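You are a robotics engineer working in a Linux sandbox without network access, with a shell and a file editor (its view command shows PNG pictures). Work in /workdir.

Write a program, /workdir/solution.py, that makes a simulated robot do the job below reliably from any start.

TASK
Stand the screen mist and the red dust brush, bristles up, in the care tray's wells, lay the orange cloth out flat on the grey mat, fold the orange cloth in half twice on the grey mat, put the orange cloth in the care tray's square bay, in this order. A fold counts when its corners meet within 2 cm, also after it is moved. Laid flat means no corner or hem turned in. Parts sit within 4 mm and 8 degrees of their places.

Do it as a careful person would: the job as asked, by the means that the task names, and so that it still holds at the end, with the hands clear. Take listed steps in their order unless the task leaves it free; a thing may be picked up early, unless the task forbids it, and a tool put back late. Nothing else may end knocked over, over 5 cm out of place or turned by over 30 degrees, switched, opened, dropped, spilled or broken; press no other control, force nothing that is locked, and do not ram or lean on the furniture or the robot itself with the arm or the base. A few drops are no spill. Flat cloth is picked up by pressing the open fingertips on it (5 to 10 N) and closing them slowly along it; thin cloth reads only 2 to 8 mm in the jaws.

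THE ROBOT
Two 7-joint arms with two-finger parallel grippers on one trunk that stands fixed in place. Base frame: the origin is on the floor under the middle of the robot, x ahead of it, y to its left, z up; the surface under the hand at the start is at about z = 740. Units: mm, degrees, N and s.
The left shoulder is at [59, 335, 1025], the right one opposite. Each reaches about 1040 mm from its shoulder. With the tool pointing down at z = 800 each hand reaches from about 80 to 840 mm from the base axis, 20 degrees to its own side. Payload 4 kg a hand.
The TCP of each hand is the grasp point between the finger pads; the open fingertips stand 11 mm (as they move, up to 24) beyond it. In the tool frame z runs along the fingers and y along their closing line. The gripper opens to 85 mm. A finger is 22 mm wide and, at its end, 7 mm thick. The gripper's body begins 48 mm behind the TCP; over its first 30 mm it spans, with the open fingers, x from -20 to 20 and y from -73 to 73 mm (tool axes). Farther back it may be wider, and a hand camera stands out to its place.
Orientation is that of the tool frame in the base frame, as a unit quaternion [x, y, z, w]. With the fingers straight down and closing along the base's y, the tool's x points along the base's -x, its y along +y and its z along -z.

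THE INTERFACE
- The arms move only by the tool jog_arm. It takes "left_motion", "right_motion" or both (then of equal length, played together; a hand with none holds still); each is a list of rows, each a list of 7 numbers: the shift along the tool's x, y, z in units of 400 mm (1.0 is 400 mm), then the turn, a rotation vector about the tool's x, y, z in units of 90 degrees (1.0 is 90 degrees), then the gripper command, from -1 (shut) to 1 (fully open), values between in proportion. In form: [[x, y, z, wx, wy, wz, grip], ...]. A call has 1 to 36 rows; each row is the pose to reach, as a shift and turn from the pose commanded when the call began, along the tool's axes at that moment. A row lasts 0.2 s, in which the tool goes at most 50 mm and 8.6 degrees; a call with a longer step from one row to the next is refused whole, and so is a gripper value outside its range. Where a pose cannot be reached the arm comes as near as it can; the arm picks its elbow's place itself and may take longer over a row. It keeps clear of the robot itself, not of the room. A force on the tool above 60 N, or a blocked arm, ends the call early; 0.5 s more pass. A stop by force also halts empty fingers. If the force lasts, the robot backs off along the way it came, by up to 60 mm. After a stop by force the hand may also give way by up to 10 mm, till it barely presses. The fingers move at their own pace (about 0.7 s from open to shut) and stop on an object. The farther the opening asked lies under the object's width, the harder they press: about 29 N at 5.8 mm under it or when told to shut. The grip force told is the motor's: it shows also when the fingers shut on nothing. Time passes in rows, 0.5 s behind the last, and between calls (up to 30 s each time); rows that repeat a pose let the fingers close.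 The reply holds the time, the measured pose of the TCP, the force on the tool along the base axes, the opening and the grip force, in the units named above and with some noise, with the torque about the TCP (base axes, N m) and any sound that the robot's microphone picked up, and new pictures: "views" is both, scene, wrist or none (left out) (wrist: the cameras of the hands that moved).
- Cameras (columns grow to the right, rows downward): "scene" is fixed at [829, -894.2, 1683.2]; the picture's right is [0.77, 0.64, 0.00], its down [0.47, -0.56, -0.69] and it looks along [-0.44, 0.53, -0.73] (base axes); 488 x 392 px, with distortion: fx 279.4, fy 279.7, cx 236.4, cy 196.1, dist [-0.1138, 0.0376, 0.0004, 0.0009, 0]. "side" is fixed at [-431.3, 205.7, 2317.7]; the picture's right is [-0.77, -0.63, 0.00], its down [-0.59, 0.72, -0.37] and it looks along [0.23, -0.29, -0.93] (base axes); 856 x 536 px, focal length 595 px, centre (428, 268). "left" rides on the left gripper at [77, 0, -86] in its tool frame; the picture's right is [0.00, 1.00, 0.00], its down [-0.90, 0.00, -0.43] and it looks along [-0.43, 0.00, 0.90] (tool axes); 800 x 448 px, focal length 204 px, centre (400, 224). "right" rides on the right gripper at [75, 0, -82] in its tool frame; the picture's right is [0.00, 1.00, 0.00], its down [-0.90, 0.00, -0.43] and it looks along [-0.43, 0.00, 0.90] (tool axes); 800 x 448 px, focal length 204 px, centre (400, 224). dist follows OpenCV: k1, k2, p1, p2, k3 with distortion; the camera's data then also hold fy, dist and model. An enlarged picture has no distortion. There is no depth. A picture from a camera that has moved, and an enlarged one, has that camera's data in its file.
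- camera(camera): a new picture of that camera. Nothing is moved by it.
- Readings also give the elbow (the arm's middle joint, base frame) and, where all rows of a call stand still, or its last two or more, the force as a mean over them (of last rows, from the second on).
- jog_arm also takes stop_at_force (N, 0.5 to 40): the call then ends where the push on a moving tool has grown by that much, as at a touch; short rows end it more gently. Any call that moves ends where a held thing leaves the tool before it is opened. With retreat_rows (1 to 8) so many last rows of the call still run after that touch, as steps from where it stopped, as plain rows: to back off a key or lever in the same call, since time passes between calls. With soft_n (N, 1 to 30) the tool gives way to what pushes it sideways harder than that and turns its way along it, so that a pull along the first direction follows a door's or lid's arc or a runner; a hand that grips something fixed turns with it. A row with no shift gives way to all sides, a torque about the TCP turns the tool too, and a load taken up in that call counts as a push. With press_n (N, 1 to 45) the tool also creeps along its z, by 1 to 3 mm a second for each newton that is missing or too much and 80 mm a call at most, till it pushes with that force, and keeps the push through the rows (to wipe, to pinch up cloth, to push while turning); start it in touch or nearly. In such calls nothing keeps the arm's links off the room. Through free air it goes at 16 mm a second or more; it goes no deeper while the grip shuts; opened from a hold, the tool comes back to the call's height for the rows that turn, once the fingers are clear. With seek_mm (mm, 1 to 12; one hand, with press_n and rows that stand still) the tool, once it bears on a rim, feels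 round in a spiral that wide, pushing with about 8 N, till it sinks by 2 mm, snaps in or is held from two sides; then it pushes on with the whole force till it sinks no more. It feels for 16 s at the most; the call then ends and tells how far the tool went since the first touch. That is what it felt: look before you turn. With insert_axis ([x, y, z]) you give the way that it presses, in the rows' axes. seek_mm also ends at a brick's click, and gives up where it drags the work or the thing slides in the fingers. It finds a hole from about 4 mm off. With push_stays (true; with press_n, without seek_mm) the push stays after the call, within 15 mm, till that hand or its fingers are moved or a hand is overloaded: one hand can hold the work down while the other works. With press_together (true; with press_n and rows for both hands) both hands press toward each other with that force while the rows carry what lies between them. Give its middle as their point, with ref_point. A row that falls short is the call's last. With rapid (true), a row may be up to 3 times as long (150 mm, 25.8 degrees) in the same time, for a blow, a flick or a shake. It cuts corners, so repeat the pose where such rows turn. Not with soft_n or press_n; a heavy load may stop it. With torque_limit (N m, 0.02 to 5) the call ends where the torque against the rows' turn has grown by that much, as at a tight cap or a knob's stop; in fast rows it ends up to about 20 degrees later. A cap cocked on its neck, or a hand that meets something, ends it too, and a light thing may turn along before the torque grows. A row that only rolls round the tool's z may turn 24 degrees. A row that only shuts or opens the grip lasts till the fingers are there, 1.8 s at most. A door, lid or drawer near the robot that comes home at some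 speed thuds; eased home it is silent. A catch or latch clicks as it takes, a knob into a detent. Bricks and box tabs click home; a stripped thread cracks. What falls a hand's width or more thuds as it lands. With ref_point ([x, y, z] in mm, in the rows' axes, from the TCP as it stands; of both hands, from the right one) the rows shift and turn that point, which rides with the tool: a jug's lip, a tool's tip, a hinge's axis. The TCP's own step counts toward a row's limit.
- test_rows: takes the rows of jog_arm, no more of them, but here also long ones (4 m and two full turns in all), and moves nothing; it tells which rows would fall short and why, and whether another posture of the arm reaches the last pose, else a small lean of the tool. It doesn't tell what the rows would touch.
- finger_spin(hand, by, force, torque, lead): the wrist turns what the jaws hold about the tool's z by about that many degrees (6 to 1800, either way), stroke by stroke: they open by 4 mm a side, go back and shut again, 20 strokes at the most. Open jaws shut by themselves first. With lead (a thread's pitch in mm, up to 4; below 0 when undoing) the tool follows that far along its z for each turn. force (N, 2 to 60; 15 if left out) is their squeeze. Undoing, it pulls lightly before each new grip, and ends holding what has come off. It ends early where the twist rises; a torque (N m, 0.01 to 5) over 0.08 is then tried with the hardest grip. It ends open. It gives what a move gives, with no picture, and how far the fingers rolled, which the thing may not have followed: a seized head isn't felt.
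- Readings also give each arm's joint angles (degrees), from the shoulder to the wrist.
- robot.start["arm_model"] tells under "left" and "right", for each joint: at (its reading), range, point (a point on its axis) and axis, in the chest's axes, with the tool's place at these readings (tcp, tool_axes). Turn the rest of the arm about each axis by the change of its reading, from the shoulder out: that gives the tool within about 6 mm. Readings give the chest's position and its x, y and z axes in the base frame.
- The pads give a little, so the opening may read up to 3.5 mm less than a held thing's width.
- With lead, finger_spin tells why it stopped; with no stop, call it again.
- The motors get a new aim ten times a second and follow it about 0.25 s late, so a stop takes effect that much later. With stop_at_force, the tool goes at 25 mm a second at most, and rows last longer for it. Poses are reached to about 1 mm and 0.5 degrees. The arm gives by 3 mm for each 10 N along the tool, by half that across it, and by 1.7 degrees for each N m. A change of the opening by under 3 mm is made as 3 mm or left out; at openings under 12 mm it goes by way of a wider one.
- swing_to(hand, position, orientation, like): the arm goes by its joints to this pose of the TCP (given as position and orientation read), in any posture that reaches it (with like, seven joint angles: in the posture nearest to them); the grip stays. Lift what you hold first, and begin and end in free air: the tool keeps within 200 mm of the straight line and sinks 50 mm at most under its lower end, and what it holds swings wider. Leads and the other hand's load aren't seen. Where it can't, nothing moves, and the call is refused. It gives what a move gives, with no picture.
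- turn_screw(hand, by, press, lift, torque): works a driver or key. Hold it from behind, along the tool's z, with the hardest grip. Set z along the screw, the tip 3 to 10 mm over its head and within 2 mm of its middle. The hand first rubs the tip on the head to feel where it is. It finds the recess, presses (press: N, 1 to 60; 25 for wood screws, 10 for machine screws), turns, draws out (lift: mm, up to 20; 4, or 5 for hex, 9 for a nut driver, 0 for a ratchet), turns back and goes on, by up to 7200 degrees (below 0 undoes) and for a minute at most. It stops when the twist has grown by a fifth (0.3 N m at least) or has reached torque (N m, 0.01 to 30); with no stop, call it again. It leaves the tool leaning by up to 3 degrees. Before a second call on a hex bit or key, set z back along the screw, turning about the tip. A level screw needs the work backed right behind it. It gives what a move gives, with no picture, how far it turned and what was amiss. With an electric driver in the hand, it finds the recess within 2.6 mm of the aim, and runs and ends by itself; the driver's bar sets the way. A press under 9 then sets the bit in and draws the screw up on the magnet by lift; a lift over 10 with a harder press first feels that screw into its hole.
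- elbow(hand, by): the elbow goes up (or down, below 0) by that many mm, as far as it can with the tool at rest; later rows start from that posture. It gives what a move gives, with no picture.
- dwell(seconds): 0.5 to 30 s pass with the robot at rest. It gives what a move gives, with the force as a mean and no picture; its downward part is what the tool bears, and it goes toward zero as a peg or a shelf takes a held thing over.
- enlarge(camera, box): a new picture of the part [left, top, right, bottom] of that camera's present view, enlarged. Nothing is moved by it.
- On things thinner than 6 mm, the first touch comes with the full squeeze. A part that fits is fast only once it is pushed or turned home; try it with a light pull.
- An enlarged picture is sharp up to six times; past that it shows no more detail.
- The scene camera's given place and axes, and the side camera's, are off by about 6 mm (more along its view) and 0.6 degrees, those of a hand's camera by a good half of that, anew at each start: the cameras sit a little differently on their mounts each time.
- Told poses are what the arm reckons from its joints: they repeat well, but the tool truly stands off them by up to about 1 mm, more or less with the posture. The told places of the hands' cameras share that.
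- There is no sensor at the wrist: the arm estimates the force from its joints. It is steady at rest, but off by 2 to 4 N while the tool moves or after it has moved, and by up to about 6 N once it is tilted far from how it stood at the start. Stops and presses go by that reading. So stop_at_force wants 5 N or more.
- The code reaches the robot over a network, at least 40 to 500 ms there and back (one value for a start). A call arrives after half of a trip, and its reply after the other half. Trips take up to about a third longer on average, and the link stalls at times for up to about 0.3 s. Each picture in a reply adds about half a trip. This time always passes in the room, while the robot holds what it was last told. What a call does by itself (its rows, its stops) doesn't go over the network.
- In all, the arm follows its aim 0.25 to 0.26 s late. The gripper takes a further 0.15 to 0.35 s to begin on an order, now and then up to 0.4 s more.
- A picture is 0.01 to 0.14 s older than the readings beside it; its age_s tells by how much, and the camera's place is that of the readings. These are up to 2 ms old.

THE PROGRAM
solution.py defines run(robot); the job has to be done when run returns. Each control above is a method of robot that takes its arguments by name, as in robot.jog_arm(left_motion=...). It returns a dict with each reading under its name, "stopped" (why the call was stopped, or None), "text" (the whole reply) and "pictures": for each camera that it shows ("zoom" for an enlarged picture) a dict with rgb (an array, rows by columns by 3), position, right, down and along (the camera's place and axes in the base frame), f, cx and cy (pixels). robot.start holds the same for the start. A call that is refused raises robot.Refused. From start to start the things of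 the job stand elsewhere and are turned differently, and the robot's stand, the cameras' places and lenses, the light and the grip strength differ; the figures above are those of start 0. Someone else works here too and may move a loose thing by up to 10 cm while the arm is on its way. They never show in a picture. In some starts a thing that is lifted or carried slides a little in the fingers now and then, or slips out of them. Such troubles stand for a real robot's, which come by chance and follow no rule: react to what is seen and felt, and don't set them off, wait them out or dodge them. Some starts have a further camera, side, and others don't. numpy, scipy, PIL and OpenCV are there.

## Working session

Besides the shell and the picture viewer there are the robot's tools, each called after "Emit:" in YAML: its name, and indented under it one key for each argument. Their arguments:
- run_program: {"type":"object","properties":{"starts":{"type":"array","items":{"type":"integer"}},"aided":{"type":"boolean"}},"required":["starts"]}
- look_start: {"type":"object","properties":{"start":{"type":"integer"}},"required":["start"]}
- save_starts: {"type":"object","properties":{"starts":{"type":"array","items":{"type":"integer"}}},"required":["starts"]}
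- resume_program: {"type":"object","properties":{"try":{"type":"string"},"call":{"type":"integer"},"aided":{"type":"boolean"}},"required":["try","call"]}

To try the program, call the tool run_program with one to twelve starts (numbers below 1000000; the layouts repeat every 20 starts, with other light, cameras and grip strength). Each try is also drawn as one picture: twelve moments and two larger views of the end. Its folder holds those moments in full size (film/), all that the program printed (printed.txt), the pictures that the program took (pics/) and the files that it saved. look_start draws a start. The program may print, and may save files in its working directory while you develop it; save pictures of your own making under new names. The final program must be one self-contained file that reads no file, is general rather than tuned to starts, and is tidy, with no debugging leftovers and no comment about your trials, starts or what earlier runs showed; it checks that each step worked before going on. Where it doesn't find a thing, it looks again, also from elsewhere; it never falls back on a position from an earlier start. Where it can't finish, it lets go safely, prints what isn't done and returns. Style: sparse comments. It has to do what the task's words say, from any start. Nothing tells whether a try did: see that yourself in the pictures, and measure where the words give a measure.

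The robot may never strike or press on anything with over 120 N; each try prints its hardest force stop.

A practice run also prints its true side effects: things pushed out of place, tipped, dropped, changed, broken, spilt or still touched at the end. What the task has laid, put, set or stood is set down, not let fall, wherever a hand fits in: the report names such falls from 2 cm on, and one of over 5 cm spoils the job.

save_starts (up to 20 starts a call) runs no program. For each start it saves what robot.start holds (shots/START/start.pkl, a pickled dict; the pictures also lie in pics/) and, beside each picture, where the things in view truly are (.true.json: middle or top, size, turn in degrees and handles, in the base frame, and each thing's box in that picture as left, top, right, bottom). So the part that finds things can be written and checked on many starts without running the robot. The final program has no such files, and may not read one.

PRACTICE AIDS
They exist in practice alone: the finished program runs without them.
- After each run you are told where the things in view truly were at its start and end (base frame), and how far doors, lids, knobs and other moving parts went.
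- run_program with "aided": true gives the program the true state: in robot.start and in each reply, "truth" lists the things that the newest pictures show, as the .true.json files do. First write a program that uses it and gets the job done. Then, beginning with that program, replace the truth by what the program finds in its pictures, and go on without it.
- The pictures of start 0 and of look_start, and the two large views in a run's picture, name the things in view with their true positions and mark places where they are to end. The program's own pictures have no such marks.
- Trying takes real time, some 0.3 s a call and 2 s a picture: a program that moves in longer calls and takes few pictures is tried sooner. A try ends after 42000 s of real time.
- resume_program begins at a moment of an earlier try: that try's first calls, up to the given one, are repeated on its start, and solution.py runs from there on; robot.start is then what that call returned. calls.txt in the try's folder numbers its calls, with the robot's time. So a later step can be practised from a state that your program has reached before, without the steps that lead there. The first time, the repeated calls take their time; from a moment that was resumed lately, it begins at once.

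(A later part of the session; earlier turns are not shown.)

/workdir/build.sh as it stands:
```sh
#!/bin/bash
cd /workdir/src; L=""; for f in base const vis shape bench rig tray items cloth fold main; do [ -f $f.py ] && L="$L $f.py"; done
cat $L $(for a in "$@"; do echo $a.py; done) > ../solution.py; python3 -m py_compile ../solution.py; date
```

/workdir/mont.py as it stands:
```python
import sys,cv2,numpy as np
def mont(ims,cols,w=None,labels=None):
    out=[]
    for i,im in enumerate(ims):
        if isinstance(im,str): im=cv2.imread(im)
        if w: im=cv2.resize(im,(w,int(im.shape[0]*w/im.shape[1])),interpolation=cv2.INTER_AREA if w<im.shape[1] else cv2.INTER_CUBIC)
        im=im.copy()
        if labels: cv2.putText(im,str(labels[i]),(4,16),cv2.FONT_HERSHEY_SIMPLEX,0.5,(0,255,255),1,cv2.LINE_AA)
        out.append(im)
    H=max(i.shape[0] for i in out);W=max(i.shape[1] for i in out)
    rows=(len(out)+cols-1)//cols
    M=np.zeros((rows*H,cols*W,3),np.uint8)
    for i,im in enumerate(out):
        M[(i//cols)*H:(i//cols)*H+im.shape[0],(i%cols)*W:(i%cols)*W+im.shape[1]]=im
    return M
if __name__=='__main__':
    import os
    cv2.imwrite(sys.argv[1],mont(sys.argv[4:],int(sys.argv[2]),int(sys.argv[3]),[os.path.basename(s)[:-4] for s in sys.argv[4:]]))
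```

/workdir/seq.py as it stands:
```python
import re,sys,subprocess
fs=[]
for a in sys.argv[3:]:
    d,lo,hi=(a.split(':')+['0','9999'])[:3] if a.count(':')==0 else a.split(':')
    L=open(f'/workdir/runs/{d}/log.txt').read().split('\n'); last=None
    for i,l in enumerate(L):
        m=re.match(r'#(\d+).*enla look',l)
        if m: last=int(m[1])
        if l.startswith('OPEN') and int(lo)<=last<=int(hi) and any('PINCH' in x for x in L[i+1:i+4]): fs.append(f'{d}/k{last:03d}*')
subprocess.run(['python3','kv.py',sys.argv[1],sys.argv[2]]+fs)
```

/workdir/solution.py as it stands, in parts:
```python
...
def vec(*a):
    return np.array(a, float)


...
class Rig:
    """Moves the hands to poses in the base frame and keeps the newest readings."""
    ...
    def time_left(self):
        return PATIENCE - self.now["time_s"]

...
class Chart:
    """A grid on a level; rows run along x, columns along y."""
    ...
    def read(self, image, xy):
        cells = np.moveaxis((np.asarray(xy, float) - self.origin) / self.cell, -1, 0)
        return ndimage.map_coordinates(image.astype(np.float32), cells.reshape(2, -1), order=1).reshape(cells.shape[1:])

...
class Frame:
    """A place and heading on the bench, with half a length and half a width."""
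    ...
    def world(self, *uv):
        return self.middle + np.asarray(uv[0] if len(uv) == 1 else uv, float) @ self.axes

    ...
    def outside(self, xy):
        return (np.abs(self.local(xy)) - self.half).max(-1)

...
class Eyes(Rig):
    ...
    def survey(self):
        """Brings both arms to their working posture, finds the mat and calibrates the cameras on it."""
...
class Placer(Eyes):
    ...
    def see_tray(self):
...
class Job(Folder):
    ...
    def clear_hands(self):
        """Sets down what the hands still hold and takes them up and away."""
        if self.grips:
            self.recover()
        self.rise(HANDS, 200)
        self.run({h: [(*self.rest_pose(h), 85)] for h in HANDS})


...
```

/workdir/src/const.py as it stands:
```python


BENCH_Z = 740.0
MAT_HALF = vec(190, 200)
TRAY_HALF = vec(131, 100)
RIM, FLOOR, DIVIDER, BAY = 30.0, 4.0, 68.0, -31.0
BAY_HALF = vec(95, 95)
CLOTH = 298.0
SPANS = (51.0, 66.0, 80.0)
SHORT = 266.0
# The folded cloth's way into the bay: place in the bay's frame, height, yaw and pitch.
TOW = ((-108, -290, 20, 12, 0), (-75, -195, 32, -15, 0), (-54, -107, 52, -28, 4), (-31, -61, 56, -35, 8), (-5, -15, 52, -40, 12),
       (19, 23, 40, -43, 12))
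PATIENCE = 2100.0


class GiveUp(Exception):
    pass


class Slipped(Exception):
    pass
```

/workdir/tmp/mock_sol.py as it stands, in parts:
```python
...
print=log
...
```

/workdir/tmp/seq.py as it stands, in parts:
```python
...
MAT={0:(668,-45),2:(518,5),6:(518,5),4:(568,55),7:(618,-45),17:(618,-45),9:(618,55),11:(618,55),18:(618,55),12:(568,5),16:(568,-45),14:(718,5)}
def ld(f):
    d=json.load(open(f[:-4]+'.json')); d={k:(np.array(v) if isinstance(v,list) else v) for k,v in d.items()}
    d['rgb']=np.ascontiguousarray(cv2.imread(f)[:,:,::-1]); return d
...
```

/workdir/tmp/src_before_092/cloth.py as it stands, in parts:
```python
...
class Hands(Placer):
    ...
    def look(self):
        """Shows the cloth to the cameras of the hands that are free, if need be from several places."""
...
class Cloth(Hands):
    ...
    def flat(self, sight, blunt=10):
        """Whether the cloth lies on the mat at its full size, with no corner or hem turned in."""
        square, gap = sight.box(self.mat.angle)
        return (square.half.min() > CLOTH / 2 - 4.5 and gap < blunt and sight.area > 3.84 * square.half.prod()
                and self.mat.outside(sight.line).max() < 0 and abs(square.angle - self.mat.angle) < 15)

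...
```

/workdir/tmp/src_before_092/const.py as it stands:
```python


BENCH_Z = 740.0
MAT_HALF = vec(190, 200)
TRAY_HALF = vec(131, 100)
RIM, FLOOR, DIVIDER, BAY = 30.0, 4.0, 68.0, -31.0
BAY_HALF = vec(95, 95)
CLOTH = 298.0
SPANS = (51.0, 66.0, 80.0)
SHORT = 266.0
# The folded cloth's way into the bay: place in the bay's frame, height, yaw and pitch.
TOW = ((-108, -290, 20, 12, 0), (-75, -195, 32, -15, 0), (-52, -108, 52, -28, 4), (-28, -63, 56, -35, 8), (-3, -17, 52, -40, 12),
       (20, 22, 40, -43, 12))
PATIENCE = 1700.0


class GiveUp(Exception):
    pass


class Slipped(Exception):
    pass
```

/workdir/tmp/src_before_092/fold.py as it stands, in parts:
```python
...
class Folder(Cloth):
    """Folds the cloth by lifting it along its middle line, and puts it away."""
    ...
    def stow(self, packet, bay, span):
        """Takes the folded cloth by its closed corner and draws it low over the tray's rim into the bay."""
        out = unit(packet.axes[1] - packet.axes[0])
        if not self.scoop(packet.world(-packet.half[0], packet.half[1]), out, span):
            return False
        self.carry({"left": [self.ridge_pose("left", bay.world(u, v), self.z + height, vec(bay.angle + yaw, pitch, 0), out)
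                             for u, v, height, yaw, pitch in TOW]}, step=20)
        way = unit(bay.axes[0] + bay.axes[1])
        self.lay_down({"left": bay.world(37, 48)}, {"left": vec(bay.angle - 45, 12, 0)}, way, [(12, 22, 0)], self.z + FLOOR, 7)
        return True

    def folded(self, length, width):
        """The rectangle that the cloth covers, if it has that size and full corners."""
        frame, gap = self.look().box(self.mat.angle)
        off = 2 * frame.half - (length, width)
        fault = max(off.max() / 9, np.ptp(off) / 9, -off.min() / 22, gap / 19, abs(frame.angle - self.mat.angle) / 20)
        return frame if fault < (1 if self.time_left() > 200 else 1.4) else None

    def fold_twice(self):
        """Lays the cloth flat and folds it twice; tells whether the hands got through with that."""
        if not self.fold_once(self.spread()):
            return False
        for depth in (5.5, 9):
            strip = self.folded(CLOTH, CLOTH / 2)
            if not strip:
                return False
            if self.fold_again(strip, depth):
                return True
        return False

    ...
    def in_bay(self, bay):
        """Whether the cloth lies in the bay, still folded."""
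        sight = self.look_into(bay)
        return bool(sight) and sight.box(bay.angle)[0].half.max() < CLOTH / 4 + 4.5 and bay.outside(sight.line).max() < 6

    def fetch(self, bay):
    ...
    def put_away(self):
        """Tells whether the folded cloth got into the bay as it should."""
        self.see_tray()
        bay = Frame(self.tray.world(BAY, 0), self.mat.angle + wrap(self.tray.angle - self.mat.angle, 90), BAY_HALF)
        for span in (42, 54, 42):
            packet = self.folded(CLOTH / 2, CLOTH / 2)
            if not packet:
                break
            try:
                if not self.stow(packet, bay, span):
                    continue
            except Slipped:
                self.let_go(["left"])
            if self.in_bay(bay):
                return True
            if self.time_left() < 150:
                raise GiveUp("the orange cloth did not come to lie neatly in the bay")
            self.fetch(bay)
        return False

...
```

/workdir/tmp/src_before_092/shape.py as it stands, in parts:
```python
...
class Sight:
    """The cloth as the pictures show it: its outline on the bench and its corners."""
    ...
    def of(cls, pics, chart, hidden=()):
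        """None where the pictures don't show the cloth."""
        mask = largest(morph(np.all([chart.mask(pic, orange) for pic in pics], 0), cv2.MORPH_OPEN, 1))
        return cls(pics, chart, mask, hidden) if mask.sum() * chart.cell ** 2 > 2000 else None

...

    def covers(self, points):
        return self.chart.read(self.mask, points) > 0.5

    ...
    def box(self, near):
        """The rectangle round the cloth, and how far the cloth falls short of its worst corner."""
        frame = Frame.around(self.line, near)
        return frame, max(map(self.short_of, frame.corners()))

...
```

```bash
cd /workdir; python3 - <<'E'
def sub(f,a,b):
    s=open(f).read(); assert s.count(a)==1,(f,a); open(f,'w').write(s.replace(a,b))
sub('src/shape.py','''    def covers(self, points):''','''    def seams(self, points):
        """How far the sharpest changes of light at the points stand out from the grain, as at the hem of a layer."""
        change = self.chart.read(np.hypot(*np.gradient(self.shades[0][0])), points)
        return np.percentile(change, 98) / max(np.median(change), 0.004)

    def covers(self, points):''')
sub('src/fold.py','''        """Whether the cloth lies in the bay, still folded."""
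        sight = self.look_into(bay)
        return bool(sight) and sight.box(bay.angle)[0].half.max() < CLOTH / 4 + 4.5 and bay.outside(sight.line).max() < 6
''','''        """Whether the cloth lies in the bay, with its layers still together at the free corner."""
        sight = self.look_into(bay)
        if not sight:
            return False
        packet = sight.box(bay.angle)[0]
        corner = packet.world(np.mgrid[13:52, 13:52].reshape(2, -1).T - packet.half)
        return packet.half.max() < CLOTH / 4 + 4.5 and bay.outside(sight.line).max() < 8 and sight.seams(corner) < 4
''')
sub('src/fold.py','if self.time_left() < 150:','if self.time_left() < 300:')
sub('src/fold.py','def folded(self, length, width):','def folded(self, length, width, blunt):')
sub('src/fold.py','gap / 19,','gap / blunt,')
sub('src/fold.py','self.folded(CLOTH, CLOTH / 2)','self.folded(CLOTH, CLOTH / 2, 14.5)')
sub('src/fold.py','self.folded(CLOTH / 2, CLOTH / 2)','self.folded(CLOTH / 2, CLOTH / 2, 19)')
sub('src/fold.py','(1 if self.time_left() > 200 else 1.4)','(1 if self.time_left() > 300 else 1.4)')
sub('src/fold.py','bay.world(37, 48)','bay.world(35, 52)')
sub('src/cloth.py','''        return (square.half.min() > CLOTH / 2 - 4.5 and gap < blunt and sight.area > 3.84 * square.half.prod()
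''','''        fill = sight.area / (4 * square.half.prod())
        return (square.half.min() > CLOTH / 2 - 4.5 and ((gap < blunt and fill > 0.96) or (gap < 13 and fill > 0.972))
''')
s=open('src/const.py').read(); a=s.index('TOW = '); b=s.index('PATIENCE')
s=s[:a]+'''TOW = ((-110, -290, 20, 12, 0), (-82, -195, 32, -13, 0), (-63, -107, 52, -26, 4), (-41, -60, 56, -34, 8), (-15, -13, 52, -40, 12),
       (12, 26, 40, -43, 12))
'''+s[b:].replace('2100.0','3400.0')
open('src/const.py','w').write(s)
E
cat > src/t3.py <<'E'

def run(robot):
    P=print
    g=Job(robot); g.survey(); m=g.mat; g.see_tray(); bay=Frame(m.world(-11,310),m.angle,(95,95))
    s=g.look(); s=g.look(); P('flat',g.flat(s),g.flat(s,17)); P('twice',g.fold_twice())
    P('stow',g.stow(Frame(m.world(-70,-90),0,(75,75)),bay,52)); P(g.in_bay(bay)); P(g.put_away())
    g.clear_hands()
E
cat > src/exp45.py <<'E'

_call=Rig.call
def _cap(self,name,**kw):
    if self.now['time_s']>515: raise RuntimeError('practice cap')
    return _call(self,name,**kw)
Rig.call=_cap
_li=Folder.look_into
def _li2(self,bay):
    s=_li(self,bay)
    if s:
        fr,gap=s.box(bay.angle)
        print('BAY',int(self.now['time_s']),(2*fr.half-CLOTH/2).round(1),(fr.middle-bay.middle).round(),round(fr.angle),'out %.1f seams %.1f'%(bay.outside(s.line).max(),s.seams(fr.world(np.mgrid[13:52,13:52].reshape(2,-1).T-fr.half))))
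    return s
Folder.look_into=_li2
_fo=Folder.folded
def _fo2(self,*a):
    r=_fo(self,*a); print('FOLDED',int(self.now['time_s']),int(a[0]),bool(r)); return r
Folder.folded=_fo2
E
./build.sh t3; for k in 2 14; do CLOTH=flat NH=8 timeout 200 python3 mock.py $k | tail -8; done; ./build.sh; python3 - <<'E'
import sys; sys.path[:0]=['/workdir','/workdir/tmp']
from seq import *
class F(S.Folder):
    def __init__(s,sight): s.s=sight
    def look_into(s,bay): return s.s
for s,n in((304,449),(306,576),(306,1073),(306,1302),(309,430),(312,308),(312,986),(316,721),(300,252),(302,231),(307,214),(311,325),(317,210),(318,208)):
    bay=S.Frame(np.array(MAT[s%20])+(-11,310+4*(s==302)),0,(95,95)); si=S.Sight.of([ld(f'/workdir/runs/092_start{s}/pics/{n}_zoom.png')],S.Chart(bay.middle,S.vec(190,190),749))
    print(s,n,bool(F(si).in_bay(bay)),end='; ')
E
cp solution.py tmp/solution_final.py; ./build.sh exp45
```

```text
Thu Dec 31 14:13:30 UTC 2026
start 2
flat True True
twice False
stow True
False
False
sim time 88
start 14
flat True True
twice False
stow True
False
False
sim time 89
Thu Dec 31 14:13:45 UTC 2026
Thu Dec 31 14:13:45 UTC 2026Traceback (most recent call last):
  File "<stdin>", line 2, in <module>
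  File "/workdir/seq.py", line 10, in <module>
    subprocess.run(['python3','kv.py',sys.argv[1],sys.argv[2]]+fs)
                                      ~~~~~~~~^^^
IndexError: list index out of range
```

```bash
cd /workdir; ./build.sh; cp tmp/seq.py tmp/seq2.py; python3 - <<'E'
import sys; sys.path[:0]=['/workdir/tmp','/workdir']
from seq2 import *
class F(S.Folder):
    def __init__(s,sight): s.s=sight
    def look_into(s,bay): return s.s
for s,n in((304,449),(306,576),(306,1073),(306,1302),(309,430),(312,308),(312,986),(316,721),(300,252),(302,231),(307,214),(311,325),(317,210),(318,208)):
    bay=S.Frame(np.array(MAT[s%20])+(-11,310+4*(s==302)),0,(95,95)); si=S.Sight.of([ld(f'/workdir/runs/092_start{s}/pics/{n}_zoom.png')],S.Chart(bay.middle,S.vec(190,190),749))
    print(s,n,bool(F(si).in_bay(bay)),end='; ')
E
echo; cmp solution.py tmp/solution_final.py && echo final-saved; diff tmp/solution_092.py solution.py; ./build.sh exp45
```

```text
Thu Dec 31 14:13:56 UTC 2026
304 449 False; 306 576 False; 306 1073 False; 306 1302 False; 309 430 False; 312 308 False; 312 986 True; 316 721 True; 300 252 True; 302 231 True; 307 214 True; 311 325 True; 317 210 True; 318 208 True; 
final-saved
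210,212c210,212
< TOW = ((-108, -290, 20, 12, 0), (-75, -195, 32, -15, 0), (-54, -107, 52, -28, 4), (-31, -61, 56, -35, 8), (-5, -15, 52, -40, 12),
<        (19, 23, 40, -43, 12))
< PATIENCE = 2100.0
---
> TOW = ((-110, -290, 20, 12, 0), (-82, -195, 32, -13, 0), (-63, -107, 52, -26, 4), (-41, -60, 56, -34, 8), (-15, -13, 52, -40, 12),
>        (12, 26, 40, -43, 12))
> PATIENCE = 3400.0
429a430,434
>     def seams(self, points):
>         """How far the sharpest changes of light at the points stand out from the grain, as at the hem of a layer."""
>         change = self.chart.read(np.hypot(*np.gradient(self.shades[0][0])), points)
>         return np.percentile(change, 98) / max(np.median(change), 0.004)
> 
772c777
<                              1.3 * (drawn & seen).sum() / max(seen.sum(), drawn.sum(), 10))
---
>                              1.3 * (drawn & seen).sum() / max(0 if sunk else seen.sum(), drawn.sum(), 10))
1418c1423,1424
<         return (square.half.min() > CLOTH / 2 - 4.5 and gap < blunt and sight.area > 3.84 * square.half.prod()
---
>         fill = sight.area / (4 * square.half.prod())
>         return (square.half.min() > CLOTH / 2 - 4.5 and ((gap < blunt and fill > 0.96) or (gap < 13 and fill > 0.972))
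1583c1589
<         self.lay_down({"left": bay.world(37, 48)}, {"left": vec(bay.angle - 45, 12, 0)}, way, [(12, 22, 0)], self.z + FLOOR, 7)
---
>         self.lay_down({"left": bay.world(35, 52)}, {"left": vec(bay.angle - 45, 12, 0)}, way, [(12, 22, 0)], self.z + FLOOR, 7)
1586c1592
<     def folded(self, length, width):
---
>     def folded(self, length, width, blunt):
1590,1591c1596,1597
<         fault = max(off.max() / 9, np.ptp(off) / 9, -off.min() / 22, gap / 19, abs(frame.angle - self.mat.angle) / 20)
<         return frame if fault < (1 if self.time_left() > 200 else 1.4) else None
---
>         fault = max(off.max() / 9, np.ptp(off) / 9, -off.min() / 22, gap / blunt, abs(frame.angle - self.mat.angle) / 20)
>         return frame if fault < (1 if self.time_left() > 300 else 1.4) else None
1598c1604
<             strip = self.folded(CLOTH, CLOTH / 2)
---
>             strip = self.folded(CLOTH, CLOTH / 2, 14.5)
1612c1618
<         """Whether the cloth lies in the bay, still folded."""
---
>         """Whether the cloth lies in the bay, with its layers still together at the free corner."""
1614c1620,1624
<         return bool(sight) and sight.box(bay.angle)[0].half.max() < CLOTH / 4 + 4.5 and bay.outside(sight.line).max() < 6
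---
>         if not sight:
>             return False
>         packet = sight.box(bay.angle)[0]
>         corner = packet.world(np.mgrid[13:52, 13:52].reshape(2, -1).T - packet.half)
>         return packet.half.max() < CLOTH / 4 + 4.5 and bay.outside(sight.line).max() < 8 and sight.seams(corner) < 4
1636c1646
<             packet = self.folded(CLOTH / 2, CLOTH / 2)
---
>             packet = self.folded(CLOTH / 2, CLOTH / 2, 19)
1646c1656
<             if self.time_left() < 150:
---
>             if self.time_left() < 300:
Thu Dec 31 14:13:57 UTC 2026
```

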